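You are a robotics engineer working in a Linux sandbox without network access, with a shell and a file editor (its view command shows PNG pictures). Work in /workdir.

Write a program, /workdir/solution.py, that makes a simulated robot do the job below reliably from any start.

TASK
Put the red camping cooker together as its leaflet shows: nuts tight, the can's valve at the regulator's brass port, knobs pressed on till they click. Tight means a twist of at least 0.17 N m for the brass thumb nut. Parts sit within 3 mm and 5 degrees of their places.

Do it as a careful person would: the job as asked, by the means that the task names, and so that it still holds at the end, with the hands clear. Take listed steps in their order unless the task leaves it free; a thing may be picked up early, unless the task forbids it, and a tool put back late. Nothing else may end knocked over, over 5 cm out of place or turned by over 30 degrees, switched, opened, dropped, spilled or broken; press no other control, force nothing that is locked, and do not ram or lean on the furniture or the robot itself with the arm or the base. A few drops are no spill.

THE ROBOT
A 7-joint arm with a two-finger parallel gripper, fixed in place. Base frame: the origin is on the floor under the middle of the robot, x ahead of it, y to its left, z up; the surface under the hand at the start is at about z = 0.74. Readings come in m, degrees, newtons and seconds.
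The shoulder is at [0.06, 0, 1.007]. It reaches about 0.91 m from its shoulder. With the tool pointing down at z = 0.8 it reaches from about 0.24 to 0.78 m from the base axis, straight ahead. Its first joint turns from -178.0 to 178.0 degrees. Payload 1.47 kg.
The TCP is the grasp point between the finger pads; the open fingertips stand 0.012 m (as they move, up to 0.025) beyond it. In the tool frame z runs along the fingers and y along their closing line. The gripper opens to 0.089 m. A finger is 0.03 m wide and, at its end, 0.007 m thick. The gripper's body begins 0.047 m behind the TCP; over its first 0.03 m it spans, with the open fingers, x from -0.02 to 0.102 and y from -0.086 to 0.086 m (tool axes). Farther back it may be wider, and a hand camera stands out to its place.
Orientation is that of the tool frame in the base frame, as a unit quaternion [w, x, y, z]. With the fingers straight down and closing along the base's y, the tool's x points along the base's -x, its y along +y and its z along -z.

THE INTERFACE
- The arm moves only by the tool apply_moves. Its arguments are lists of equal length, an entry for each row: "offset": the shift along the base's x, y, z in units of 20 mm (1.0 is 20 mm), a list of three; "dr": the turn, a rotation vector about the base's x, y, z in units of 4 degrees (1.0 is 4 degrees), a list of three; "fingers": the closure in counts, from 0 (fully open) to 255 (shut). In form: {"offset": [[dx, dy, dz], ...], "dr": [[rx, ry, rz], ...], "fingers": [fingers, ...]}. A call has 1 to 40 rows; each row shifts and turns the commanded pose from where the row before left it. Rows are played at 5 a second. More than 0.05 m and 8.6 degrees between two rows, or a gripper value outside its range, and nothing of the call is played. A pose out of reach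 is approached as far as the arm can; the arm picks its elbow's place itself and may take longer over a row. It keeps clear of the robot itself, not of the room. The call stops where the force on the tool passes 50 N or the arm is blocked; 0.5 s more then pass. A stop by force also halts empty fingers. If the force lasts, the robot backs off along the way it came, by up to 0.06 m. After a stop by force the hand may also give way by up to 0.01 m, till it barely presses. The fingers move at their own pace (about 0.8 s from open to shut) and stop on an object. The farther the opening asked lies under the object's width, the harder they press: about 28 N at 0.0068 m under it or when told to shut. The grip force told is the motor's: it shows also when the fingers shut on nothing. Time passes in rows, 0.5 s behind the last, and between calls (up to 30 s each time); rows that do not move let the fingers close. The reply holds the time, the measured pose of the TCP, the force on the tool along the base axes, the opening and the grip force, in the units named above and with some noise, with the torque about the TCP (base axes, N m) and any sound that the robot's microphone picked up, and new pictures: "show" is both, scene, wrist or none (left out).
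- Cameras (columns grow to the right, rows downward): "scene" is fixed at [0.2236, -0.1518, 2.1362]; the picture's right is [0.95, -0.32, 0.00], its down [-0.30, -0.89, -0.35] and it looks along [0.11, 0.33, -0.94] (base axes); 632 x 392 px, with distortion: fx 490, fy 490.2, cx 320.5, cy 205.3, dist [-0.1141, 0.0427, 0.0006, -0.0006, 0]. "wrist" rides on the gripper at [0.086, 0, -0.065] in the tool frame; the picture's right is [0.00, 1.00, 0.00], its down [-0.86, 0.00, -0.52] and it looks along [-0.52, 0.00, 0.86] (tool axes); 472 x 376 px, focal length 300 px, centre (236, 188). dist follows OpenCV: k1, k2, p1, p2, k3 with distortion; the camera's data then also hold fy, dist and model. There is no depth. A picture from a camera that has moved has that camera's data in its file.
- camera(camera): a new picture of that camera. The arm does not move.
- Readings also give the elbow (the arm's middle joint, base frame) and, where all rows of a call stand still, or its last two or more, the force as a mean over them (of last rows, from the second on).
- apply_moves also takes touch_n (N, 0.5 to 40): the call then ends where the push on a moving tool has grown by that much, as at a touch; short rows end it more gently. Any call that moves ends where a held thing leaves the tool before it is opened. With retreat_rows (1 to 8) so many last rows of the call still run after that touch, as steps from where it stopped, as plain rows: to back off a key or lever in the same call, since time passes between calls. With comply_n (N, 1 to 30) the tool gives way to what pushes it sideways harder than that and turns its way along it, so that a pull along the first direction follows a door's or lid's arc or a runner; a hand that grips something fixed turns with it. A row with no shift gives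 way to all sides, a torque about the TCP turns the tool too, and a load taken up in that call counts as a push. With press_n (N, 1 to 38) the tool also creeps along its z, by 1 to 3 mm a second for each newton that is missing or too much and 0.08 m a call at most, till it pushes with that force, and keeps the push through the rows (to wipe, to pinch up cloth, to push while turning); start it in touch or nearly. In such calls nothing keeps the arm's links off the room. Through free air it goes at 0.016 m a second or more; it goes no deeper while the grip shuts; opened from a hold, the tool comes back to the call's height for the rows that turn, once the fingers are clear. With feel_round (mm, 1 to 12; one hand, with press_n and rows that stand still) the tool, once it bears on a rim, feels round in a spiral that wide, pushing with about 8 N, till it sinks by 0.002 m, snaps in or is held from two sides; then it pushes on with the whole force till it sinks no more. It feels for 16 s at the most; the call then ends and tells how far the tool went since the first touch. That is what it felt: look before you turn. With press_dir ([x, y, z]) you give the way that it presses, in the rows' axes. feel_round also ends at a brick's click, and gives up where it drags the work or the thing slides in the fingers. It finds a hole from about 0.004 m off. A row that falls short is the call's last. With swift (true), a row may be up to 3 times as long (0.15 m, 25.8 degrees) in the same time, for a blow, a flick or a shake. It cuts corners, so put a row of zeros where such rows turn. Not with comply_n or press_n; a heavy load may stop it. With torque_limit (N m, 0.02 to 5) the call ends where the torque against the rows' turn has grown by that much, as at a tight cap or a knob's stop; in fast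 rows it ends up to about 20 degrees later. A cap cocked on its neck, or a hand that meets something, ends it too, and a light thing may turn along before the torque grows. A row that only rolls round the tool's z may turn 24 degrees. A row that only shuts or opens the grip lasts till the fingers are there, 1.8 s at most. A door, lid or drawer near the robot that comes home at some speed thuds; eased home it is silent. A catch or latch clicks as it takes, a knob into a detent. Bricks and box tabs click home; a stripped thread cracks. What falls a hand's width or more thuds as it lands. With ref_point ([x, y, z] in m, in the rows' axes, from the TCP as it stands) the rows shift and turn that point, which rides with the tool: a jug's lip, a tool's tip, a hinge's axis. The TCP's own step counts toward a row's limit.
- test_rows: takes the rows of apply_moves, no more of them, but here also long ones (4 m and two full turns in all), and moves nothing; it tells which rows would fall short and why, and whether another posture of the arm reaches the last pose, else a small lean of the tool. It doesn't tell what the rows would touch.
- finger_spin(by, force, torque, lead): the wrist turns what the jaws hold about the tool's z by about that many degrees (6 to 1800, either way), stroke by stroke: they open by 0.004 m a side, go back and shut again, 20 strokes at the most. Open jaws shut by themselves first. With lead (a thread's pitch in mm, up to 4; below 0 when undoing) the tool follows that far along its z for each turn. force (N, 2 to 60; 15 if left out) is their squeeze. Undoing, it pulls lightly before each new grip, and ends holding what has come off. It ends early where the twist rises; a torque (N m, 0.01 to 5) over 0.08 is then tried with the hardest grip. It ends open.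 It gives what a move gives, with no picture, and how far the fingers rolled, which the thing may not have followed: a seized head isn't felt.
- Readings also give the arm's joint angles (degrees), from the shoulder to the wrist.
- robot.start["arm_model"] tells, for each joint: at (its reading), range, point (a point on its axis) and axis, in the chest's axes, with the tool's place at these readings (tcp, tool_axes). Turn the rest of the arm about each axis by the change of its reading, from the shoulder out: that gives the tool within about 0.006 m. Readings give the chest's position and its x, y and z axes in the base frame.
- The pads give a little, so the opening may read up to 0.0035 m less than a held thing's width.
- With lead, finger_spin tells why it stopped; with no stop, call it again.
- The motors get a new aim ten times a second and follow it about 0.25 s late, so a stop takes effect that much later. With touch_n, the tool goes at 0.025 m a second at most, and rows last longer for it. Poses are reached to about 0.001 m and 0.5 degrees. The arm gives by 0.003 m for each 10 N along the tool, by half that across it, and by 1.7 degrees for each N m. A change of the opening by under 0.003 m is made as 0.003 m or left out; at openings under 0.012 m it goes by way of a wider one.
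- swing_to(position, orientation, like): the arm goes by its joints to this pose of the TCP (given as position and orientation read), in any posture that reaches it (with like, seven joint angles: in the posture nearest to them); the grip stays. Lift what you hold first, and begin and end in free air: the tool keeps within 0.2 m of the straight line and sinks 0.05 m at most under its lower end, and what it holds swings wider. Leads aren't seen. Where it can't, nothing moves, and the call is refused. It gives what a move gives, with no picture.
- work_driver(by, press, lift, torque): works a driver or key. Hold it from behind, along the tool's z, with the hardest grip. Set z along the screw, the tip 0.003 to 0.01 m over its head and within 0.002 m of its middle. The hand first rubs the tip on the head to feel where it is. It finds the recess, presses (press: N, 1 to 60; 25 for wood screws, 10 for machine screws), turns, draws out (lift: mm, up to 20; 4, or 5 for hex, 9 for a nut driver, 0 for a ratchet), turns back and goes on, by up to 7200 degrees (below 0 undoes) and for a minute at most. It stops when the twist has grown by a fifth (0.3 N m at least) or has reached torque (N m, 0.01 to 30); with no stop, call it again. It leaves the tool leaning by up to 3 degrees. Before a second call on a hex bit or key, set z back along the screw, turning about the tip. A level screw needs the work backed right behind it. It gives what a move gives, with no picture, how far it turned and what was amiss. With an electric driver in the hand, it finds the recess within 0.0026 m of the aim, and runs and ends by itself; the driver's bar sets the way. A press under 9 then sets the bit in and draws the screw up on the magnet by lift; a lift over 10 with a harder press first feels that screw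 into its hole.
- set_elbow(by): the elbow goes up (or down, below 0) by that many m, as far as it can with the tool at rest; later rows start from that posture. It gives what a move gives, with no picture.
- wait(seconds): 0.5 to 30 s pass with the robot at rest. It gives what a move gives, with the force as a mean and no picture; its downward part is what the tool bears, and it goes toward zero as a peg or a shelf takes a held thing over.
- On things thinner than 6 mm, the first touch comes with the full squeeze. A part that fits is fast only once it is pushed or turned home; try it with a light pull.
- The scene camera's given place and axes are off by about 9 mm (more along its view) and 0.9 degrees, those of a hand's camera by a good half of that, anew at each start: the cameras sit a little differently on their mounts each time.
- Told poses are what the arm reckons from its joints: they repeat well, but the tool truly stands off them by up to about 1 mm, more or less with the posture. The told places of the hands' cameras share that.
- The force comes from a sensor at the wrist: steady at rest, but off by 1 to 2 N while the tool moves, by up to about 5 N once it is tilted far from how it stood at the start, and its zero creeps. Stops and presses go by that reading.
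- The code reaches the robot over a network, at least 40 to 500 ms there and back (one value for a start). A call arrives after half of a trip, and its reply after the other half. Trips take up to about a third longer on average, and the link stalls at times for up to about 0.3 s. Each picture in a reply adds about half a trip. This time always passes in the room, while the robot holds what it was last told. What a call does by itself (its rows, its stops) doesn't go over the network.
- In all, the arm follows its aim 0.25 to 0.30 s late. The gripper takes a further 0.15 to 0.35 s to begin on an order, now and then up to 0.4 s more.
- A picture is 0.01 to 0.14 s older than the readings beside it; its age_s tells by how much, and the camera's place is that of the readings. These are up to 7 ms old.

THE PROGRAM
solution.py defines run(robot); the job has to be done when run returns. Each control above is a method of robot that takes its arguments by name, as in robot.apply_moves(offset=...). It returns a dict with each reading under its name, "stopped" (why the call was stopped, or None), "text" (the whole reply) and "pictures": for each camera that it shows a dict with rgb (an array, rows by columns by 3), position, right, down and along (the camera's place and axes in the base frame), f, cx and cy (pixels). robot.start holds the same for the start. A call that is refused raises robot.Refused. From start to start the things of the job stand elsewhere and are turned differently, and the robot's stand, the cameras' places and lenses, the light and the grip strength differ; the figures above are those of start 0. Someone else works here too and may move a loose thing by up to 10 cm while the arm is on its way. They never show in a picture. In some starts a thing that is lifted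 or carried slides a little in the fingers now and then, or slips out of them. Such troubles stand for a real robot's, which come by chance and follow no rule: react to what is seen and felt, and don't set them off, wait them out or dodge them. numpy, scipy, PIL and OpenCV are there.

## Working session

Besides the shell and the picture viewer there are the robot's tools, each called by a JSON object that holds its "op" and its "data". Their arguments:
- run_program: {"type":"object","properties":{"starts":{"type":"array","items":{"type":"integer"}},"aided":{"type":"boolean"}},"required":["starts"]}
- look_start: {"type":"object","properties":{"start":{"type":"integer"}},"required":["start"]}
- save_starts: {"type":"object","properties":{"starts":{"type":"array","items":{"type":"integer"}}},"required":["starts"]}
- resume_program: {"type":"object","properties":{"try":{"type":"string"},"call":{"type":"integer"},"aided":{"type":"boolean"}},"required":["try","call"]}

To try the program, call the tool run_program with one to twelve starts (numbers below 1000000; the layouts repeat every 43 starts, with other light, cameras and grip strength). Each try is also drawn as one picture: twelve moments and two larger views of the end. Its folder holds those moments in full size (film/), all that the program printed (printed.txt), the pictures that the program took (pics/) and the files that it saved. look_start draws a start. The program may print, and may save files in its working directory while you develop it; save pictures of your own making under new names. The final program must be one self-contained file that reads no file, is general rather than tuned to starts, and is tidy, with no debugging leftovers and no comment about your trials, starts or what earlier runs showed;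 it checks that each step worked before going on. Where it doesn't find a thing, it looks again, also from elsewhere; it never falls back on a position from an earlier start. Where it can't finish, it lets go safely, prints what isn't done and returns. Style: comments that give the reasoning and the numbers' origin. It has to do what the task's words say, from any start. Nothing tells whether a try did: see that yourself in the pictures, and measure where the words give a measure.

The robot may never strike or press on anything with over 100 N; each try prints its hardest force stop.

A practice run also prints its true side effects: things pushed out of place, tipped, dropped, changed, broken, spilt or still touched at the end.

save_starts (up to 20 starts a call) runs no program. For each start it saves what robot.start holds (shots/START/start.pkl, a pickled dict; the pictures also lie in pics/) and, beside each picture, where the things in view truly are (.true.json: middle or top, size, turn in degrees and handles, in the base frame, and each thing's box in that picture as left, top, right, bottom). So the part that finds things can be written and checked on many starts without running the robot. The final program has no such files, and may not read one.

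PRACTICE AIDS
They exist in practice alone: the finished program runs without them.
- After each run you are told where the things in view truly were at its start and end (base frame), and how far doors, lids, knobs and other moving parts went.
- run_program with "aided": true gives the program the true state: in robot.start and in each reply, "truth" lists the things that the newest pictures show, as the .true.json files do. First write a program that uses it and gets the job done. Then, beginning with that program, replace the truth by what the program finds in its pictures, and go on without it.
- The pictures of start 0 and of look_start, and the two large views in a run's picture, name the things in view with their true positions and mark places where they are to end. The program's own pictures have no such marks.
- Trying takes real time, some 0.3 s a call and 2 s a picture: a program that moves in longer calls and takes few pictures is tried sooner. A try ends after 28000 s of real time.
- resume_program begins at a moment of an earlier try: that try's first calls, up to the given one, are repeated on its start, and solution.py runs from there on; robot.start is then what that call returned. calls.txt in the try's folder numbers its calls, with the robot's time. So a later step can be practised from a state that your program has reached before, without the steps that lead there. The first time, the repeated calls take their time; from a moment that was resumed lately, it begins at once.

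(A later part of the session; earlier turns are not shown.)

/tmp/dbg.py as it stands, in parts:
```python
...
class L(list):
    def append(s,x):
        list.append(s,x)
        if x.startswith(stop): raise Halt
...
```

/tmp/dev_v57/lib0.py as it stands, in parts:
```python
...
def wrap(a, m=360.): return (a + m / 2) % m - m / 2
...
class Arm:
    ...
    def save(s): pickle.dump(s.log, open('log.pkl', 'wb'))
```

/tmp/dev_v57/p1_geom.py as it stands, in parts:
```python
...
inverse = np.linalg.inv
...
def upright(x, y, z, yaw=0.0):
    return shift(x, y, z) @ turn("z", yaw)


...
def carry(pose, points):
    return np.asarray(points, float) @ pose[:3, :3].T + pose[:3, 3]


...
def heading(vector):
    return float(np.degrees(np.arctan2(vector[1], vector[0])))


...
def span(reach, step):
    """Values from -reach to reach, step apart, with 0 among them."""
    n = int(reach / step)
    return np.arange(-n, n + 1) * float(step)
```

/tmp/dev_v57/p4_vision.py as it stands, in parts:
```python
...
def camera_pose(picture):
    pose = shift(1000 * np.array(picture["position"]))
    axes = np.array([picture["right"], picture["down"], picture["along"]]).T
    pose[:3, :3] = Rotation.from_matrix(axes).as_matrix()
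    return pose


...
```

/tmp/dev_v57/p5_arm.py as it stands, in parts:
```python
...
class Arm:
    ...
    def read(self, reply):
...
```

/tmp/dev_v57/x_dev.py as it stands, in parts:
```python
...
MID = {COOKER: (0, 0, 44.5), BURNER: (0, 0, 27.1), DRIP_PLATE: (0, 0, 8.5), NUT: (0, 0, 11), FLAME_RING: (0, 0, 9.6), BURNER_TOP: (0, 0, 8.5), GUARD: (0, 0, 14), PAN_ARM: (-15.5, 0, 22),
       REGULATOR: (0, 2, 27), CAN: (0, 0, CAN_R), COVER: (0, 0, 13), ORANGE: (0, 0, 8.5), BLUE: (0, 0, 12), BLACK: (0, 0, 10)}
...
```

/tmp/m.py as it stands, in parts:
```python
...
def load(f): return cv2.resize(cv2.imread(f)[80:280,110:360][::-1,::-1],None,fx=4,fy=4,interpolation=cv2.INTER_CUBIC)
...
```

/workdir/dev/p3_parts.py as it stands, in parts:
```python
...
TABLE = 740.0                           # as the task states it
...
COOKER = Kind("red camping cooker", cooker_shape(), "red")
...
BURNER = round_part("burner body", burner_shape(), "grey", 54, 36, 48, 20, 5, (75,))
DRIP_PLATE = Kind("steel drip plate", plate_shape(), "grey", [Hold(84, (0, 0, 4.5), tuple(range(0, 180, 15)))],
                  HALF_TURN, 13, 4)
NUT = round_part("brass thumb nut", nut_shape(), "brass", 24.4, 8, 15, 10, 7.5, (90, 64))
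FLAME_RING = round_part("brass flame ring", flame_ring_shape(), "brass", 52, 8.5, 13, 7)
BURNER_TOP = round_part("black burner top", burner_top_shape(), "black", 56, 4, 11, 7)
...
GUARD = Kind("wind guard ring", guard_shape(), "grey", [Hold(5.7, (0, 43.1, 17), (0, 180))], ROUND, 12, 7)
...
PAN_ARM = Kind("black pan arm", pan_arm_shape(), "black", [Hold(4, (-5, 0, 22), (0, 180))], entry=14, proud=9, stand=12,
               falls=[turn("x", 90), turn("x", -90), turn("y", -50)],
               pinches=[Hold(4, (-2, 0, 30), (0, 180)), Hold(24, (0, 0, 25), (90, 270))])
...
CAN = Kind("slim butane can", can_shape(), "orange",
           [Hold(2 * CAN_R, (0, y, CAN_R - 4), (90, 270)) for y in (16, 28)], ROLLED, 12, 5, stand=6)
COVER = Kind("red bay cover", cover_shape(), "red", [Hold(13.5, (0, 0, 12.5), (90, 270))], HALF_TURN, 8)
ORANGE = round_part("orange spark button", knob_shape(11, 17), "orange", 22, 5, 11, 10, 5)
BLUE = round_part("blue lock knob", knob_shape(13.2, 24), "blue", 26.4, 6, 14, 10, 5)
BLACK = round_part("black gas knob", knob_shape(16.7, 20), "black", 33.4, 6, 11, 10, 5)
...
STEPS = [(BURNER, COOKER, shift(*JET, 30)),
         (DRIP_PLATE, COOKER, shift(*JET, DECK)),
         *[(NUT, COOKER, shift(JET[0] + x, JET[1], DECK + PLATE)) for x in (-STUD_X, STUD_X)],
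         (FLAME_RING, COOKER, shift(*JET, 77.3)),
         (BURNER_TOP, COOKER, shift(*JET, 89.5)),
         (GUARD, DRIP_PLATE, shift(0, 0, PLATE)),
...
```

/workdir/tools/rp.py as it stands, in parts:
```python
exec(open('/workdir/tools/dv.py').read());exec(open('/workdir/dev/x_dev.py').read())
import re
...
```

{"op": "run_program", "data": {"starts": [124,125,126,127,128,129,130,131,132,133,134,135]}}

```text
start 124: the program ran to its end; ended at 1242 s after 564 calls; force stops 0; side effects: none; picture: runs/057_start124/film.png
truly, at the start (base frame, m): red camping cooker middle [0.499, 0.335, 0.784], turned -51.0 degrees; burner body middle [0.408, 0.554, 0.767], turned -54.0 degrees; brass flame ring middle [0.249, 0.284, 0.749], turned -70.0 degrees; black burner top middle [0.306, 0.203, 0.748], turned -26.0 degrees; steel drip plate middle [0.175, 0.439, 0.748], turned -40.0 degrees; wind guard ring middle [0.305, 0.629, 0.754], turned -65.0 degrees; black pan arm middle [0.498, 0.028, 0.774], turned -45.0 degrees; black pan arm middle [0.528, 0.058, 0.774], turned -45.0 degrees; black pan arm middle [0.557, 0.088, 0.774], turned -45.0 degrees; black pan arm middle [0.587, 0.117, 0.774], turned -45.0 degrees; gas regulator middle [0.569, -0.065, 0.767], turned 154.0 degrees; slim butane can middle [0.827, 0.132, 0.771], turned -35.0 degrees; red bay cover middle [0.71, 0.198, 0.753], turned -44.0 degrees; brass thumb nut middle [0.484, 0.117, 0.751], turned -60.0 degrees; brass thumb nut middle [0.429, 0.074, 0.751], turned 124.0 degrees; black gas knob middle [0.631, 0.005, 0.75], turned -75.0 degrees
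truly, at the end (base frame, m): red camping cooker middle [0.499, 0.335, 0.784], turned -51.0 degrees; brass flame ring middle [0.484, 0.381, 0.826], turned -91.0 degrees; black burner top middle [0.484, 0.381, 0.837], turned -31.0 degrees; steel drip plate middle [0.483, 0.38, 0.824], turned -51.0 degrees; wind guard ring middle [0.483, 0.379, 0.833], turned -117.0 degrees; black pan arm middle [0.548, 0.373, 0.841], turned -6.0 degrees; black pan arm middle [0.49, 0.445, 0.841], turned 84.0 degrees; black pan arm middle [0.418, 0.387, 0.841], turned 174.0 degrees; black pan arm middle [0.476, 0.316, 0.841], turned -96.0 degrees; red bay cover middle [0.578, 0.271, 0.822], turned -51.0 degrees; brass thumb nut middle [0.53, 0.324, 0.83], turned 36.0 degrees; brass thumb nut middle [0.437, 0.437, 0.83], turned 155.0 degrees; black gas knob middle [0.487, 0.197, 0.826], turned -51.0 degrees; orange spark button middle [0.361, 0.352, 0.825], turned -117.0 degrees; blue lock knob middle [0.437, 0.259, 0.828], turned -158.0 degrees; pan arm holder middle [0.544, 0.071, 0.752], turned -45.0 degrees
The cooker is put together.

start 125: the program ran to its end; ended at 1276 s after 548 calls; force stops 0; side effects: none; picture: runs/057_start125/film.png
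truly, at the start (base frame, m): red camping cooker middle [0.371, 0.414, 0.784], turned -45.0 degrees; burner body middle [0.281, 0.611, 0.767], turned 86.0 degrees; brass flame ring middle [0.194, 0.579, 0.749], turned -137.0 degrees; black burner top middle [0.19, 0.346, 0.748], turned -82.0 degrees; steel drip plate middle [0.061, 0.502, 0.748], turned -52.0 degrees; wind guard ring middle [0.224, 0.728, 0.754], turned 87.0 degrees; black pan arm middle [0.375, 0.129, 0.774], turned -43.0 degrees; black pan arm middle [0.404, 0.159, 0.774], turned -43.0 degrees; black pan arm middle [0.433, 0.19, 0.774], turned -43.0 degrees; black pan arm middle [0.461, 0.221, 0.774], turned -43.0 degrees; gas regulator middle [0.549, 0.076, 0.767], turned 105.0 degrees; slim butane can middle [0.703, 0.244, 0.771], turned -62.0 degrees; red bay cover middle [0.585, 0.31, 0.753], turned -38.0 degrees; brass thumb nut middle [0.25, 0.259, 0.751], turned 141.0 degrees; brass thumb nut middle [0.297, 0.173, 0.751], turned 11.0 degrees; black gas knob middle [0.482, 0.095, 0.75], turned -156.0 degrees
truly, at the end (base frame, m): red camping cooker middle [0.371, 0.414, 0.784], turned -45.0 degrees; burner body middle [0.351, 0.458, 0.797], turned 56.0 degrees; black burner top middle [0.351, 0.458, 0.837], turned 128.0 degrees; steel drip plate middle [0.351, 0.459, 0.824], turned -44.0 degrees; wind guard ring middle [0.352, 0.458, 0.833], turned 114.0 degrees; black pan arm middle [0.417, 0.459, 0.841], turned 1.0 degrees; black pan arm middle [0.351, 0.524, 0.841], turned 90.0 degrees; black pan arm middle [0.286, 0.458, 0.841], turned -180.0 degrees; black pan arm middle [0.352, 0.394, 0.841], turned -89.0 degrees; red bay cover middle [0.456, 0.359, 0.822], turned -44.0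 degrees; brass thumb nut middle [0.3, 0.509, 0.83], turned 120.0 degrees; brass thumb nut middle [0.403, 0.406, 0.83], turned 9.0 degrees; black gas knob middle [0.374, 0.276, 0.826], turned -122.0 degrees; orange spark button middle [0.233, 0.417, 0.825], turned 23.0 degrees; blue lock knob middle [0.318, 0.332, 0.828], turned 178.0 degrees; pan arm holder middle [0.419, 0.172, 0.752], turned -43.0 degrees
The cooker is put together.

start 126: the program ran to its end; ended at 1383 s after 549 calls; force stops 0; side effects: none; picture: runs/057_start126/film.png
truly, at the start (base frame, m): red camping cooker middle [0.459, 0.377, 0.784], turned -54.0 degrees; burner body middle [0.343, 0.584, 0.767], turned -152.0 degrees; brass flame ring middle [0.26, 0.299, 0.749], turned -52.0 degrees; black burner top middle [0.293, 0.23, 0.748], turned -45.0 degrees; steel drip plate middle [0.114, 0.461, 0.748], turned -77.0 degrees; wind guard ring middle [0.321, 0.746, 0.754], turned 76.0 degrees; black pan arm middle [0.472, 0.059, 0.774], turned -48.0 degrees; black pan arm middle [0.503, 0.087, 0.774], turned -48.0 degrees; black pan arm middle [0.534, 0.116, 0.774], turned -48.0 degrees; black pan arm middle [0.566, 0.144, 0.774], turned -48.0 degrees; gas regulator middle [0.614, -0.012, 0.767], turned 23.0 degrees; slim butane can middle [0.696, 0.1, 0.771], turned -55.0 degrees; red bay cover middle [0.67, 0.248, 0.753], turned -45.0 degrees; brass thumb nut middle [0.401, 0.087, 0.751], turned 130.0 degrees; brass thumb nut middle [0.365, 0.189, 0.751], turned 154.0 degrees; black gas knob middle [0.575, 0.035, 0.75], turned -46.0 degrees
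truly, at the end (base frame, m): red camping cooker middle [0.459, 0.377, 0.784], turned -54.0 degrees; black burner top middle [0.446, 0.425, 0.837], turned -68.0 degrees; steel drip plate middle [0.446, 0.424, 0.824], turned -53.0 degrees; wind guard ring middle [0.446, 0.423, 0.833], turned 39.0 degrees; black pan arm middle [0.511, 0.414, 0.841], turned -8.0 degrees; black pan arm middle [0.456, 0.489, 0.841], turned 82.0 degrees; black pan arm middle [0.382, 0.433, 0.841], turned 172.0 degrees; black pan arm middle [0.437, 0.36, 0.841], turned -98.0 degrees; red bay cover middle [0.534, 0.31, 0.822], turned -53.0 degrees; brass thumb nut middle [0.489, 0.365, 0.83], turned 132.0 degrees; brass thumb nut middle [0.403, 0.483, 0.83], turned -178.0 degrees; black gas knob middle [0.441, 0.24, 0.826], turned -10.0 degrees; orange spark button middle [0.323, 0.401, 0.825], turned 121.0 degrees; blue lock knob middle [0.394, 0.304, 0.828], turned -22.0 degrees; pan arm holder middle [0.521, 0.1, 0.752], turned -48.0 degrees; cartridge rest middle [0.703, 0.105, 0.746], turned -55.0 degrees
The cooker is put together.

start 127: the program ran to its end; ended at 1348 s after 579 calls; force stops 0; side effects: none; picture: runs/057_start127/film.png
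truly, at the start (base frame, m): red camping cooker middle [0.501, 0.364, 0.784], turned -135.0 degrees; burner body middle [0.382, 0.636, 0.767], turned -145.0 degrees; brass flame ring middle [0.301, 0.263, 0.749], turned -154.0 degrees; black burner top middle [0.389, 0.517, 0.748], turned -151.0 degrees; steel drip plate middle [0.167, 0.476, 0.748], turned 41.0 degrees; wind guard ring middle [0.255, 0.669, 0.754], turned -125.0 degrees; black pan arm middle [0.492, 0.072, 0.774], turned -40.0 degrees; black pan arm middle [0.519, 0.104, 0.774], turned -40.0 degrees; black pan arm middle [0.547, 0.136, 0.774], turned -40.0 degrees; black pan arm middle [0.574, 0.168, 0.774], turned -40.0 degrees; gas regulator middle [0.587, -0.015, 0.767], turned 75.0 degrees; slim butane can middle [0.808, 0.198, 0.771], turned -14.0 degrees; red bay cover middle [0.699, 0.288, 0.753], turned -54.0 degrees; brass thumb nut middle [0.392, 0.195, 0.751], turned 87.0 degrees; brass thumb nut middle [0.444, 0.157, 0.751], turned 17.0 degrees; black gas knob middle [0.685, 0.084, 0.75], turned 64.0 degrees
truly, at the end (base frame, m): red camping cooker middle [0.501, 0.364, 0.784], turned -135.0 degrees; burner body middle [0.545, 0.384, 0.797], turned -160.0 degrees; brass flame ring middle [0.545, 0.384, 0.826], turned -80.0 degrees; black burner top middle [0.546, 0.384, 0.837], turned 118.0 degrees; steel drip plate middle [0.545, 0.385, 0.824], turned 45.0 degrees; wind guard ring middle [0.545, 0.385, 0.833], turned 116.0 degrees; black pan arm middle [0.546, 0.32, 0.841], turned -90.0 degrees; black pan arm middle [0.611, 0.384, 0.841], turned 0.0 degrees; black pan arm middle [0.545, 0.45, 0.841], turned 90.0 degrees; black pan arm middle [0.48, 0.384, 0.841], turned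 -180.0 degrees; red bay cover middle [0.445, 0.279, 0.822], turned -135.0 degrees; brass thumb nut middle [0.597, 0.435, 0.83], turned -117.0 degrees; brass thumb nut middle [0.493, 0.333, 0.83], turned 19.0 degrees; black gas knob middle [0.362, 0.362, 0.826], turned 94.0 degrees; blue lock knob middle [0.419, 0.418, 0.828], turned 87.0 degrees; pan arm holder middle [0.534, 0.117, 0.752], turned -40.0 degrees
The cooker is put together.

start 128: the program ran to its end; ended at 1233 s after 580 calls; force stops 0; side effects: none; picture: runs/057_start128/film.png
truly, at the start (base frame, m): red camping cooker middle [0.504, -0.115, 0.784], turned -98.0 degrees; burner body middle [0.517, 0.18, 0.767], turned 89.0 degrees; brass flame ring middle [0.286, -0.01, 0.749], turned -91.0 degrees; black burner top middle [0.302, -0.097, 0.748], turned 114.0 degrees; steel drip plate middle [0.366, 0.174, 0.748], turned -88.0 degrees; wind guard ring middle [0.644, 0.19, 0.754], turned 150.0 degrees; black pan arm middle [0.322, -0.332, 0.774], turned -90.0 degrees; black pan arm middle [0.364, -0.332, 0.774], turned -90.0 degrees; black pan arm middle [0.406, -0.332, 0.774], turned -90.0 degrees; black pan arm middle [0.448, -0.332, 0.774], turned -90.0 degrees; gas regulator middle [0.432, -0.421, 0.767], turned -115.0 degrees; slim butane can middle [0.585, -0.482, 0.771], turned -52.0 degrees; red bay cover middle [0.599, -0.348, 0.753], turned -90.0 degrees; brass thumb nut middle [0.281, -0.184, 0.751], turned -110.0 degrees; brass thumb nut middle [0.333, -0.177, 0.751], turned -126.0 degrees; black gas knob middle [0.312, -0.411, 0.75], turned -125.0 degrees
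truly, at the end (base frame, m): red camping cooker middle [0.504, -0.115, 0.784], turned -98.0 degrees; black burner top middle [0.527, -0.073, 0.837], turned -149.0 degrees; steel drip plate middle [0.527, -0.073, 0.824], turned -98.0 degrees; wind guard ring middle [0.527, -0.072, 0.833], turned 68.0 degrees; black pan arm middle [0.566, -0.125, 0.841], turned -53.0 degrees; black pan arm middle [0.475, -0.112, 0.841], turned -143.0 degrees; red bay cover middle [0.511, -0.216, 0.822], turned -97.0 degrees; brass thumb nut middle [0.517, -0.145, 0.83], turned -100.0 degrees; black gas knob middle [0.395, -0.201, 0.826], turned -74.0 degrees; blue lock knob middle [0.406, -0.121, 0.828], turned 151.0 degrees; pan arm holder middle [0.384, -0.335, 0.752], turned -90.0 degrees; cooker leaflet middle [0.809, -0.12, 0.873], turned -90.0 degrees; cartridge rest middle [0.592, -0.477, 0.746], turned -53.0 degrees
The cooker is put together.

start 129: the program ran to its end; ended at 1159 s after 546 calls; force stops 0; side effects: none; picture: runs/057_start129/film.png
truly, at the start (base frame, m): red camping cooker middle [0.456, 0.359, 0.784], turned -39.0 degrees; burner body middle [0.28, 0.506, 0.767], turned 65.0 degrees; black burner top middle [0.327, 0.204, 0.748], turned -70.0 degrees; steel drip plate middle [0.133, 0.444, 0.748], turned 130.0 degrees; wind guard ring middle [0.23, 0.638, 0.754], turned -142.0 degrees; black pan arm middle [0.439, 0.045, 0.774], turned -45.0 degrees; black pan arm middle [0.469, 0.075, 0.774], turned -45.0 degrees; black pan arm middle [0.499, 0.105, 0.774], turned -45.0 degrees; black pan arm middle [0.528, 0.134, 0.774], turned -45.0 degrees; gas regulator middle [0.495, -0.007, 0.767], turned 40.0 degrees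; slim butane can middle [0.773, 0.168, 0.771], turned -28.0 degrees; red bay cover middle [0.688, 0.273, 0.753], turned -45.0 degrees; brass thumb nut middle [0.309, 0.117, 0.751], turned -146.0 degrees; brass thumb nut middle [0.405, 0.172, 0.751], turned -85.0 degrees; black gas knob middle [0.628, 0.059, 0.75], turned -30.0 degrees; orange spark button middle [0.701, 0.015, 0.748], turned 123.0 degrees
truly, at the end (base frame, m): red camping cooker middle [0.456, 0.358, 0.784], turned -39.0 degrees; burner body middle [0.432, 0.4, 0.797], turned 56.0 degrees; black burner top middle [0.432, 0.4, 0.837], turned -3.0 degrees; steel drip plate middle [0.432, 0.399, 0.824], turned 142.0 degrees; wind guard ring middle [0.432, 0.399, 0.833], turned 180.0 degrees; black pan arm middle [0.497, 0.407, 0.841], turned 7.0 degrees; black pan arm middle [0.425, 0.464, 0.841], turned 97.0 degrees; black pan arm middle [0.368, 0.392, 0.841], turned -173.0 degrees; black pan arm middle [0.44, 0.335, 0.841], turned -83.0 degrees; red bay cover middle [0.547, 0.313, 0.822], turned -39.0 degrees; brass thumb nut middle [0.489, 0.354, 0.83], turned -161.0 degrees; brass thumb nut middle [0.374, 0.445, 0.83], turned -66.0 degrees; black gas knob middle [0.475, 0.221, 0.826], turned -7.0 degrees; orange spark button middle [0.318, 0.346, 0.825], turned 33.0 degrees; blue lock knob middle [0.412, 0.271, 0.828], turned 73.0 degrees; pan arm holder middle [0.487, 0.089, 0.752], turned -45.0 degrees
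The cooker is put together.

start 130: the program ran to its end; ended at 1457 s after 625 calls; force stops 0; side effects: none; picture: runs/057_start130/film.png
truly, at the start (base frame, m): red camping cooker middle [0.442, 0.428, 0.784], turned 134.0 degrees; burner body middle [0.276, 0.538, 0.767], turned -126.0 degrees; brass flame ring middle [0.178, 0.303, 0.749], turned -30.0 degrees; black burner top middle [0.321, 0.314, 0.748], turned -44.0 degrees; steel drip plate middle [0.098, 0.507, 0.748], turned -38.0 degrees; wind guard ring middle [0.159, 0.681, 0.754], turned 143.0 degrees; black pan arm middle [0.455, 0.092, 0.774], turned -48.0 degrees; black pan arm middle [0.486, 0.121, 0.774], turned -48.0 degrees; black pan arm middle [0.517, 0.149, 0.774], turned -48.0 degrees; black pan arm middle [0.548, 0.177, 0.774], turned -48.0 degrees; gas regulator middle [0.553, -0.021, 0.767], turned 52.0 degrees; slim butane can middle [0.662, 0.139, 0.771], turned -45.0 degrees; red bay cover middle [0.742, 0.255, 0.753], turned -130.0 degrees; brass thumb nut middle [0.349, 0.144, 0.751], turned 109.0 degrees; black gas knob middle [0.577, 0.051, 0.75], turned -54.0 degrees; orange spark button middle [0.74, 0.102, 0.748], turned -156.0 degrees
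truly, at the end (base frame, m): red camping cooker middle [0.442, 0.428, 0.784], turned 134.0 degrees; burner body middle [0.461, 0.384, 0.797], turned 172.0 degrees; brass flame ring middle [0.461, 0.384, 0.826], turned -3.0 degrees; black burner top middle [0.461, 0.384, 0.837], turned 150.0 degrees; steel drip plate middle [0.461, 0.385, 0.824], turned -46.0 degrees; wind guard ring middle [0.461, 0.385, 0.833], turned -36.0 degrees; black pan arm middle [0.396, 0.386, 0.841], turned 179.0 degrees; black pan arm middle [0.46, 0.32, 0.841], turned -91.0 degrees; black pan arm middle [0.526, 0.384, 0.841], turned -1.0 degrees; black pan arm middle [0.463, 0.45, 0.841], turned 89.0 degrees; red bay cover middle [0.359, 0.486, 0.822], turned -46.0 degrees; brass thumb nut middle [0.511, 0.331, 0.83], turned -56.0 degrees; brass thumb nut middle [0.411, 0.437, 0.83], turned 127.0 degrees; black gas knob middle [0.443, 0.567, 0.826], turned -11.0 degrees; orange spark button middle [0.581, 0.422, 0.825], turned -158.0 degrees; blue lock knob middle [0.498, 0.509, 0.828], turned 1.0 degrees
The cooker is put together.

start 131: the program ran to its end; ended at 1310 s after 604 calls; force stops 0; side effects: none; picture: runs/057_start131/film.png
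truly, at the start (base frame, m): red camping cooker middle [0.514, -0.08, 0.784], turned -92.0 degrees; burner body middle [0.499, 0.151, 0.767], turned -80.0 degrees; brass flame ring middle [0.62, 0.15, 0.749], turned -116.0 degrees; black burner top middle [0.296, 0.028, 0.748], turned -81.0 degrees; steel drip plate middle [0.35, 0.24, 0.748], turned -93.0 degrees; wind guard ring middle [0.575, 0.29, 0.754], turned 119.0 degrees; black pan arm middle [0.301, -0.308, 0.774], turned -90.0 degrees; black pan arm middle [0.343, -0.308, 0.774], turned -90.0 degrees; black pan arm middle [0.385, -0.308, 0.774], turned -90.0 degrees; black pan arm middle [0.427, -0.307, 0.774], turned -90.0 degrees; gas regulator middle [0.301, -0.396, 0.767], turned -111.0 degrees; slim butane can middle [0.563, -0.454, 0.771], turned -101.0 degrees; red bay cover middle [0.618, -0.301, 0.753], turned -96.0 degrees; brass thumb nut middle [0.322, -0.084, 0.751], turned 5.0 degrees; brass thumb nut middle [0.306, -0.135, 0.751], turned 72.0 degrees; black gas knob middle [0.417, -0.407, 0.75], turned -88.0 degrees
truly, at the end (base frame, m): red camping cooker middle [0.514, -0.08, 0.784], turned -92.0 degrees; black burner top middle [0.532, -0.035, 0.837], turned -128.0 degrees; steel drip plate middle [0.531, -0.035, 0.824], turned -91.0 degrees; wind guard ring middle [0.531, -0.034, 0.833], turned 41.0 degrees; black pan arm middle [0.576, -0.082, 0.841], turned -46.0 degrees; black pan arm middle [0.579, 0.01, 0.841], turned 43.0 degrees; black pan arm middle [0.487, 0.013, 0.841], turned 134.0 degrees; black pan arm middle [0.484, -0.079, 0.841], turned -137.0 degrees; red bay cover middle [0.532, -0.179, 0.822], turned -91.0 degrees; brass thumb nut middle [0.534, 0.038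, 0.83], turned 19.0 degrees; brass thumb nut middle [0.53, -0.108, 0.83], turned 73.0 degrees; black gas knob middle [0.415, -0.177, 0.826], turned -75.0 degrees; orange spark button middle [0.421, 0.023, 0.825], turned -47.0 degrees; blue lock knob middle [0.417, -0.097, 0.828], turned -136.0 degrees; pan arm holder middle [0.363, -0.312, 0.752], turned -89.0 degrees; cooker leaflet middle [0.792, -0.01, 0.873], turned -97.0 degrees
The cooker is put together.

start 132: the program ran to its end; ended at 1739 s after 829 calls; force stops 0; side effects: none; picture: runs/057_start132/film.png
truly, at the start (base frame, m): red camping cooker middle [0.551, 0.024, 0.784], turned -91.0 degrees; burner body middle [0.657, 0.231, 0.767], turned -30.0 degrees; brass flame ring middle [0.334, 0.18, 0.749], turned -114.0 degrees; black burner top middle [0.351, 0.073, 0.748], turned -54.0 degrees; steel drip plate middle [0.394, 0.33, 0.748], turned 2.0 degrees; wind guard ring middle [0.658, 0.374, 0.754], turned 53.0 degrees; black pan arm middle [0.322, -0.182, 0.774], turned -90.0 degrees; black pan arm middle [0.364, -0.182, 0.774], turned -90.0 degrees; black pan arm middle [0.406, -0.182, 0.774], turned -90.0 degrees; black pan arm middle [0.448, -0.182, 0.774], turned -90.0 degrees; gas regulator middle [0.286, -0.302, 0.767], turned -53.0 degrees; slim butane can middle [0.55, -0.341, 0.771], turned -93.0 degrees; red bay cover middle [0.587, -0.205, 0.753], turned -92.0 degrees; brass thumb nut middle [0.362, -0.03, 0.751], turned -57.0 degrees; brass thumb nut middle [0.3, 0.0, 0.751], turned -112.0 degrees; black gas knob middle [0.415, -0.29, 0.75], turned 78.0 degrees
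truly, at the end (base frame, m): red camping cooker middle [0.551, 0.024, 0.784], turned -91.0 degrees; burner body middle [0.569, 0.068, 0.797], turned -32.0 degrees; black burner top middle [0.569, 0.068, 0.837], turned -101.0 degrees; steel drip plate middle [0.569, 0.068, 0.824], turned -92.0 degrees; wind guard ring middle [0.568, 0.069, 0.833], turned 40.0 degrees; black pan arm middle [0.613, 0.021, 0.841], turned -47.0 degrees; black pan arm middle [0.616, 0.113, 0.841], turned 43.0 degrees; black pan arm middle [0.524, 0.116, 0.841], turned 133.0 degrees; black pan arm middle [0.522, 0.024, 0.841], turned -137.0 degrees; red bay cover middle [0.569, -0.077, 0.822], turned -91.0 degrees; brass thumb nut middle [0.571, 0.141, 0.83], turned -56.0 degrees; brass thumb nut middle [0.567, -0.005, 0.83], turned -123.0 degrees; black gas knob middle [0.452, -0.074, 0.826], turned 121.0 degrees; orange spark button middle [0.457, 0.126, 0.825], turned 127.0 degrees; blue lock knob middle [0.454, 0.006, 0.828], turned -107.0 degrees; pan arm holder middle [0.385, -0.185, 0.752], turned -90.0 degrees
The cooker is put together.

start 133: the program ran to its end; ended at 1328 s after 640 calls; force stops 0; side effects: none; picture: runs/057_start133/film.png
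truly, at the start (base frame, m): red camping cooker middle [0.505, -0.07, 0.784], turned -90.0 degrees; burner body middle [0.757, 0.193, 0.767], turned -25.0 degrees; brass flame ring middle [0.325, 0.035, 0.749], turned 115.0 degrees; black burner top middle [0.322, -0.178, 0.748], turned -103.0 degrees; steel drip plate middle [0.391, 0.243, 0.748], turned -106.0 degrees; wind guard ring middle [0.628, 0.154, 0.754], turned 66.0 degrees; black pan arm middle [0.327, -0.267, 0.774], turned -91.0 degrees; black pan arm middle [0.369, -0.268, 0.774], turned -91.0 degrees; black pan arm middle [0.411, -0.269, 0.774], turned -91.0 degrees; black pan arm middle [0.453, -0.27, 0.774], turned -91.0 degrees; gas regulator middle [0.299, -0.362, 0.767], turned -132.0 degrees; slim butane can middle [0.509, -0.399, 0.771], turned -88.0 degrees; red bay cover middle [0.599, -0.298, 0.753], turned -90.0 degrees; brass thumb nut middle [0.316, -0.069, 0.751], turned -12.0 degrees; brass thumb nut middle [0.247, -0.121, 0.751], turned 92.0 degrees; black gas knob middle [0.402, -0.353, 0.75], turned 2.0 degrees
truly, at the end (base frame, m): red camping cooker middle [0.505, -0.07, 0.784], turned -90.0 degrees; black burner top middle [0.522, -0.025, 0.837], turned 77.0 degrees; steel drip plate middle [0.522, -0.026, 0.824], turned -90.0 degrees; wind guard ring middle [0.522, -0.027, 0.833], turned 21.0 degrees; black pan arm middle [0.568, -0.072, 0.841], turned -45.0 degrees; black pan arm middle [0.569, 0.02, 0.841], turned 45.0 degrees; black pan arm middle [0.476, 0.02, 0.841], turned 135.0 degrees; black pan arm middle [0.476, -0.072, 0.841], turned -135.0 degrees; red bay cover middle [0.526, -0.17, 0.822], turned -90.0 degrees; brass thumb nut middle [0.522, 0.048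, 0.83], turned 8.0 degrees; brass thumb nut middle [0.522, -0.098, 0.83], turned 92.0 degrees; black gas knob middle [0.409, -0.17, 0.826], turned 48.0 degrees; orange spark button middle [0.409, 0.03, 0.825], turned -112.0 degrees; blue lock knob middle [0.409, -0.09, 0.828], turned -21.0 degrees; pan arm holder middle [0.39, -0.271, 0.752], turned -91.0 degrees; cartridge rest middle [0.517, -0.399, 0.746], turned -88.0 degrees
The cooker is put together.

start 134: the program ran to its end; ended at 1196 s after 545 calls; force stops 0; side effects: none; picture: runs/057_start134/film.png
truly, at the start (base frame, m): red camping cooker middle [0.518, 0.375, 0.784], turned -35.0 degrees; burner body middle [0.441, 0.615, 0.767], turned -178.0 degrees; brass flame ring middle [0.279, 0.305, 0.749], turned -47.0 degrees; black burner top middle [0.364, 0.215, 0.748], turned 70.0 degrees; steel drip plate middle [0.239, 0.481, 0.748], turned -43.0 degrees; wind guard ring middle [0.345, 0.687, 0.754], turned 18.0 degrees; black pan arm middle [0.508, 0.058, 0.774], turned -50.0 degrees; black pan arm middle [0.54, 0.086, 0.774], turned -50.0 degrees; black pan arm middle [0.572, 0.113, 0.774], turned -50.0 degrees; black pan arm middle [0.604, 0.14, 0.774], turned -50.0 degrees; gas regulator middle [0.559, -0.018, 0.767], turned -135.0 degrees; slim butane can middle [0.835, 0.119, 0.771], turned -48.0 degrees; red bay cover middle [0.764, 0.21, 0.753], turned -54.0 degrees; brass thumb nut middle [0.449, 0.18, 0.751], turned 101.0 degrees; brass thumb nut middle [0.386, 0.145, 0.751], turned 48.0 degrees; black gas knob middle [0.677, 0.034, 0.75], turned -61.0 degrees
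truly, at the end (base frame, m): red camping cooker middle [0.518, 0.375, 0.784], turned -35.0 degrees; burner body middle [0.492, 0.415, 0.797], turned 156.0 degrees; black burner top middle [0.492, 0.415, 0.837], turned 95.0 degrees; steel drip plate middle [0.491, 0.416, 0.824], turned -35.0 degrees; wind guard ring middle [0.49, 0.415, 0.833], turned 12.0 degrees; black pan arm middle [0.555, 0.426, 0.841], turned 10.0 degrees; black pan arm middle [0.481, 0.48, 0.841], turned 100.0 degrees; black pan arm middle [0.427, 0.405, 0.841], turned -170.0 degrees; black pan arm middle [0.502, 0.352, 0.841], turned -80.0 degrees; red bay cover middle [0.611, 0.335, 0.822], turned -35.0 degrees; brass thumb nut middle [0.432, 0.458, 0.83], turned 109.0 degrees; brass thumb nut middle [0.551, 0.373, 0.83], turned 47.0 degrees; black gas knob middle [0.544, 0.239, 0.826], turned -37.0 degrees; orange spark button middle [0.381, 0.355, 0.825], turned 170.0 degrees; blue lock knob middle [0.479, 0.286, 0.828], turned -82.0 degrees; pan arm holder middle [0.557, 0.097, 0.752], turned -49.0 degrees
The cooker is put together.

start 135: the program ran to its end; ended at 1209 s after 549 calls; force stops 0; side effects: none; picture: runs/057_start135/film.png
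truly, at the start (base frame, m): red camping cooker middle [0.548, 0.372, 0.784], turned -43.0 degrees; burner body middle [0.662, 0.503, 0.767], turned -61.0 degrees; brass flame ring middle [0.471, 0.571, 0.749], turned 42.0 degrees; black burner top middle [0.332, 0.282, 0.748], turned 47.0 degrees; steel drip plate middle [0.246, 0.492, 0.748], turned 53.0 degrees; wind guard ring middle [0.362, 0.631, 0.754], turned 109.0 degrees; black pan arm middle [0.577, 0.11, 0.774], turned -48.0 degrees; black pan arm middle [0.608, 0.138, 0.774], turned -48.0 degrees; black pan arm middle [0.639, 0.166, 0.774], turned -48.0 degrees; black pan arm middle [0.671, 0.194, 0.774], turned -48.0 degrees; gas regulator middle [0.655, 0.011, 0.767], turned -21.0 degrees; slim butane can middle [0.82, 0.137, 0.771], turned -56.0 degrees; red bay cover middle [0.786, 0.277, 0.753], turned -40.0 degrees; brass thumb nut middle [0.433, 0.253, 0.751], turned -7.0 degrees; brass thumb nut middle [0.492, 0.175, 0.751], turned -158.0 degrees; black gas knob middle [0.692, 0.081, 0.75], turned -53.0 degrees
truly, at the end (base frame, m): red camping cooker middle [0.548, 0.372, 0.784], turned -43.0 degrees; black burner top middle [0.527, 0.415, 0.837], turned 5.0 degrees; steel drip plate middle [0.526, 0.414, 0.824], turned -43.0 degrees; wind guard ring middle [0.526, 0.414, 0.833], turned 83.0 degrees; black pan arm middle [0.591, 0.417, 0.841], turned 2.0 degrees; black pan arm middle [0.523, 0.48, 0.841], turned 92.0 degrees; black pan arm middle [0.46, 0.412, 0.841], turned -178.0 degrees; black pan arm middle [0.528, 0.349, 0.841], turned -88.0 degrees; red bay cover middle [0.634, 0.32, 0.822], turned -43.0 degrees; brass thumb nut middle [0.473, 0.465, 0.83], turned 147.0 degrees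; black gas knob middle [0.556, 0.234, 0.826], turned -21.0 degrees; blue lock knob middle [0.497, 0.288, 0.828], turned -155.0 degrees; pan arm holder middle [0.625, 0.15, 0.752], turned -48.0 degrees
The cooker is put together.
```

```bash
cd /workdir; ls runs/057_start132 runs/057_start132/film; cat > /tmp/end57.py <<'EOF'
exec(open('/workdir/tools/dv.py').read());exec(open('/workdir/dev/x_dev.py').read())
import collections
K=dict(B=BURNER,F=FLAME_RING,T=BURNER_TOP,P=DRIP_PLATE,G=GUARD,A=PAN_ARM,C=COVER,N=NUT,K=BLACK,O=ORANGE,L=BLUE)
E={124:"499 335 -51;F 484 381 826;T 484 381 837;P 483 380 824 -51;G 483 379 833;A 548 373 841 -6;A 490 445 841 84;A 418 387 841 174;A 476 316 841 -96;C 578 271 822 -51;N 530 324 830;N 437 437 830;K 487 197 826;O 361 352 825;L 437 259 828",
125:"371 414 -45;B 351 458 797;T 351 458 837;P 351 459 824 -44;G 352 458 833;A 417 459 841 1;A 351 524 841 90;A 286 458 841 -180;A 352 394 841 -89;C 456 359 822 -44;N 300 509 830;N 403 406 830;K 374 276 826;O 233 417 825;L 318 332 828",
126:"459 377 -54;T 446 425 837;P 446 424 824 -53;G 446 423 833;A 511 414 841 -8;A 456 489 841 82;A 382 433 841 172;A 437 360 841 -98;C 534 310 822 -53;N 489 365 830;N 403 483 830;K 441 240 826;O 323 401 825;L 394 304 828",
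127:"501 364 -135;B 545 384 797;F 545 384 826;T 546 384 837;P 545 385 824 45;G 545 385 833;A 546 320 841 -90;A 611 384 841 0;A 545 450 841 90;A 480 384 841 -180;C 445 279 822 -135;N 597 435 830;N 493 333 830;K 362 362 826;L 419 418 828",
128:"504 -115 -98;T 527 -73 837;P 527 -73 824 -98;G 527 -72 833;A 566 -125 841 -53;A 475 -112 841 -143;C 511 -216 822 -97;N 517 -145 830;K 395 -201 826;L 406 -121 828",
129:"456 358 -39;B 432 400 797;T 432 400 837;P 432 399 824 142;G 432 399 833;A 497 407 841 7;A 425 464 841 97;A 368 392 841 -173;A 440 335 841 -83;C 547 313 822 -39;N 489 354 830;N 374 445 830;K 475 221 826;O 318 346 825;L 412 271 828",
130:"442 428 134;B 461 384 797;F 461 384 826;T 461 384 837;P 461 385 824 -46;G 461 385 833;A 396 386 841 179;A 460 320 841 -91;A 526 384 841 -1;A 463 450 841 89;C 359 486 822 -46;N 511 331 830;N 411 437 830;K 443 567 826;O 581 422 825;L 498 509 828",
131:"514 -80 -92;T 532 -35 837;P 531 -35 824 -91;G 531 -34 833;A 576 -82 841 -46;A 579 10 841 43;A 487 13 841 134;A 484 -79 841 -137;C 532 -179 822 -91;N 534 38 830;N 530 -108 830;K 415 -177 826;O 421 23 825;L 417 -97 828",
132:"551 24 -91;B 569 68 797;T 569 68 837;P 569 68 824 -92;G 568 69 833;A 613 21 841 -47;A 616 113 841 43;A 524 116 841 133;A 522 24 841 -137;C 569 -77 822 -91;N 571 141 830;N 567 -5 830;K 452 -74 826;O 457 126 825;L 454 6 828",
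133:"505 -70 -90;T 522 -25 837;P 522 -26 824 -90;G 522 -27 833;A 568 -72 841 -45;A 569 20 841 45;A 476 20 841 135;A 476 -72 841 -135;C 526 -170 822 -90;N 522 48 830;N 522 -98 830;K 409 -170 826;O 409 30 825;L 409 -90 828",
134:"518 375 -35;B 492 415 797;T 492 415 837;P 491 416 824 -35;G 490 415 833;A 555 426 841 10;A 481 480 841 100;A 427 405 841 -170;A 502 352 841 -80;C 611 335 822 -35;N 432 458 830;N 551 373 830;K 544 239 826;O 381 355 825;L 479 286 828",
135:"548 372 -43;T 527 415 837;P 526 414 824 -43;G 526 414 833;A 591 417 841 2;A 523 480 841 92;A 460 412 841 -178;A 528 349 841 -88;C 634 320 822 -43;N 473 465 830;K 556 234 826;L 497 288 828"}
W={COOKER:np.eye(4)}; S=collections.defaultdict(list)
for k,h,s in STEPS: W[k]=W[h]@s; S[k].append(W[k])
def check(E):
  for n,t in E.items():
    t=t.split(';');x,y,yaw=map(float,t[0].split())
    # the cooker's turn is told in whole degrees; the knobs on their fixed stems refine it
    def offs(a):
        C=inverse(upright(x,y,TABLE,yaw+a));out=[]
        for e in t[1:]:
            e=e.split();k=K[e[0]];p=carry(C,np.array(e[1:4],float));s=min(S[k],key=lambda s:np.linalg.norm(p-carry(s,MID[k])))
            out.append((np.linalg.norm(p-carry(s,MID[k])),e[0],abs(wrap(float(e[4])-yaw-a-heading(s[:3,0]),360 if k is PAN_ARM else 180)) if len(e)>4 else 0))
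        return out
    a=min(span(.5,.1),key=lambda a:sum(d*d for d,k,_ in offs(a) if k in 'KOLN'));o=offs(a)
    print(n,len(o),'parts listed; worst offset %.1f mm (%s), worst turn %.1f deg'%(*max(o)[:2],max(q[2] for q in o)))
check(E)
EOF
python3 /tmp/end57.py
```

```text
runs/057_start132:
calls.txt
film
film.png
pics
printed.txt
solution.py

runs/057_start132/film:
00_0s.png
01_36s.png
02_114s.png
03_160s.png
04_257s.png
05_363s.png
06_571s.png
07_847s.png
08_1081s.png
09_1265s.png
10_1560s.png
11_1739s.png
124 14 parts listed; worst offset 1.8 mm (G), worst turn 0.1 deg
125 14 parts listed; worst offset 1.7 mm (A), worst turn 1.0 deg
126 13 parts listed; worst offset 1.9 mm (T), worst turn 0.7 deg
127 14 parts listed; worst offset 2.0 mm (A), worst turn 0.3 deg
128 9 parts listed; worst offset 1.2 mm (C), worst turn 1.0 deg
129 14 parts listed; worst offset 1.6 mm (A), worst turn 0.5 deg
130 15 parts listed; worst offset 2.0 mm (A), worst turn 0.4 deg
131 13 parts listed; worst offset 2.0 mm (G), worst turn 0.7 deg
132 14 parts listed; worst offset 1.4 mm (C), worst turn 0.6 deg
133 13 parts listed; worst offset 2.0 mm (G), worst turn 0.0 deg
134 14 parts listed; worst offset 1.5 mm (C), worst turn 0.5 deg
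135 11 parts listed; worst offset 2.3 mm (A), worst turn 0.1 deg
```

View /workdir/runs/057_start132/film.png

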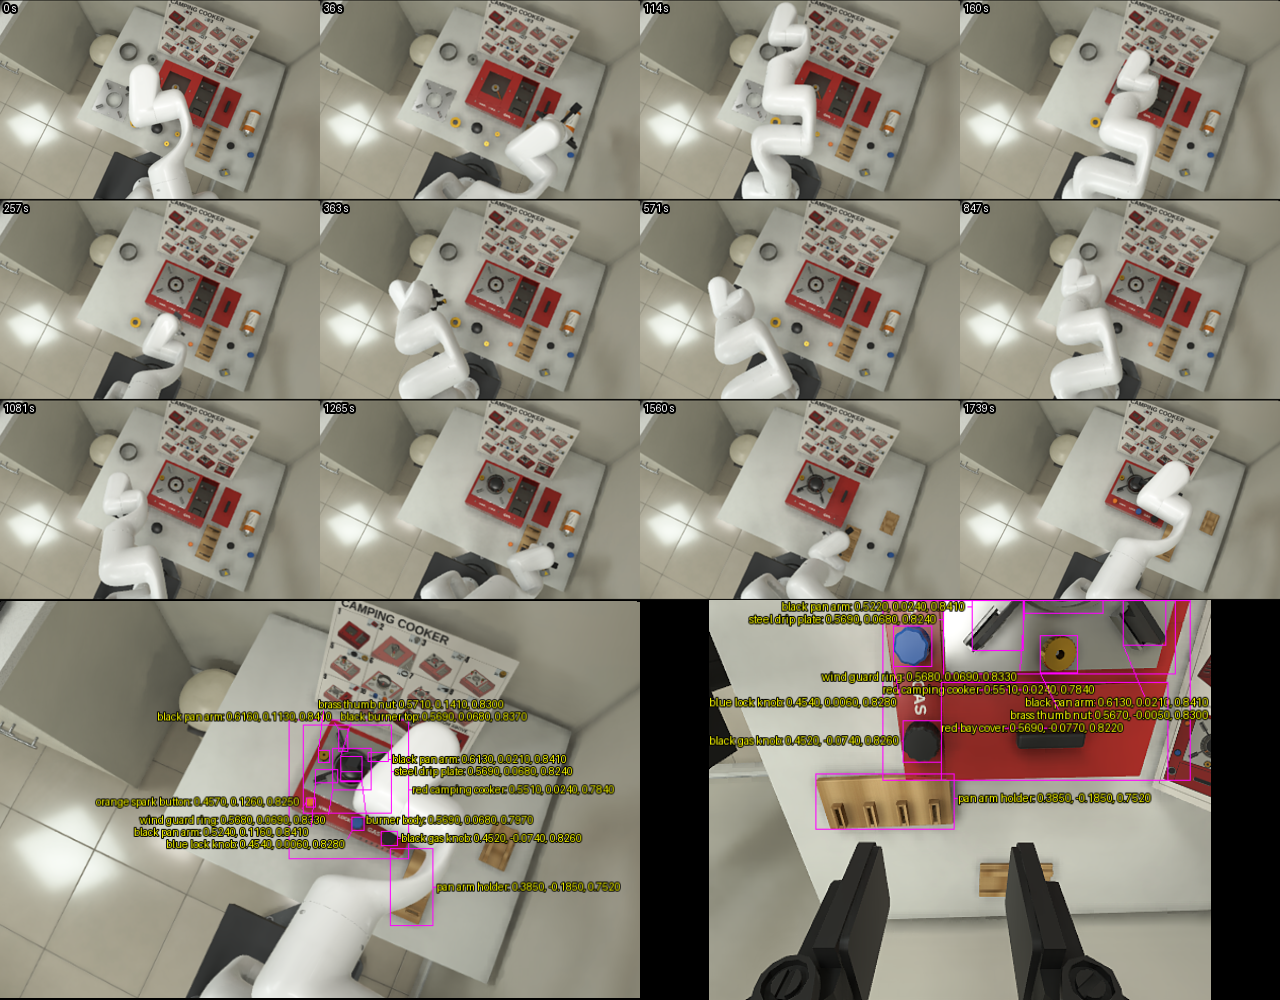

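```bash
cd /workdir; sed -n '95,110p' runs/057_start132/calls.txt; cat > /tmp/v1.py <<'EOF'
exec(open('/tmp/end57.py').read().split('check(E)\n')[0].rsplit('def check',1)[0])
from PIL import Image, ImageDraw
run=int(sys.argv[1]) if len(sys.argv)>1 else 57
tiles=[]
for n,t in E.items():
    x,y,yaw=map(float,t.split(';')[0].split());C=upright(x,y,TABLE,yaw)
    fs=sorted(glob.glob(f'/workdir/runs/{run:03d}_start{n}/pics/*_wrist.json'),key=lambda f:int(os.path.basename(f).split('_')[0]))
    P=[camera_pose(json.load(open(f))) for f in fs]
    def aimed(i,target):
        d=target-P[i][:3,3];return np.linalg.norm(np.cross(d,P[i][:3,2]))<9 and 170<np.linalg.norm(d)<290
    for kind in (CAN,PAN_ARM):
        target=carry(C@S[kind][-1],kind.middle)
        i=[i for i in range(len(P)) if aimed(i,target)][-1]
        im=Image.open(fs[i][:-4]+'png').convert('RGB').resize((320,255));ImageDraw.Draw(im).text((3,3),f'{n} {kind.name}',fill=(255,255,0));tiles.append(np.array(im))
Image.fromarray(np.vstack([np.hstack(tiles[i:i+6]) for i in range(0,24,6)])).save('/workdir/v/a.png')
EOF
python3 /tmp/v1.py
```

```text
95 170.9 s camera
96 173.9 s swing_to
97 175.0 s apply_moves
98 175.2 s camera
99 177.7 s apply_moves
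100 180.1 s swing_to
101 181.1 s swing_to
102 182.3 s apply_moves
103 182.4 s camera
104 184.1 s apply_moves
105 186.2 s apply_moves
106 188.2 s apply_moves
107 188.3 s camera
108 190.4 s apply_moves
109 192.9 s apply_moves
110 194.9 s swing_to
```

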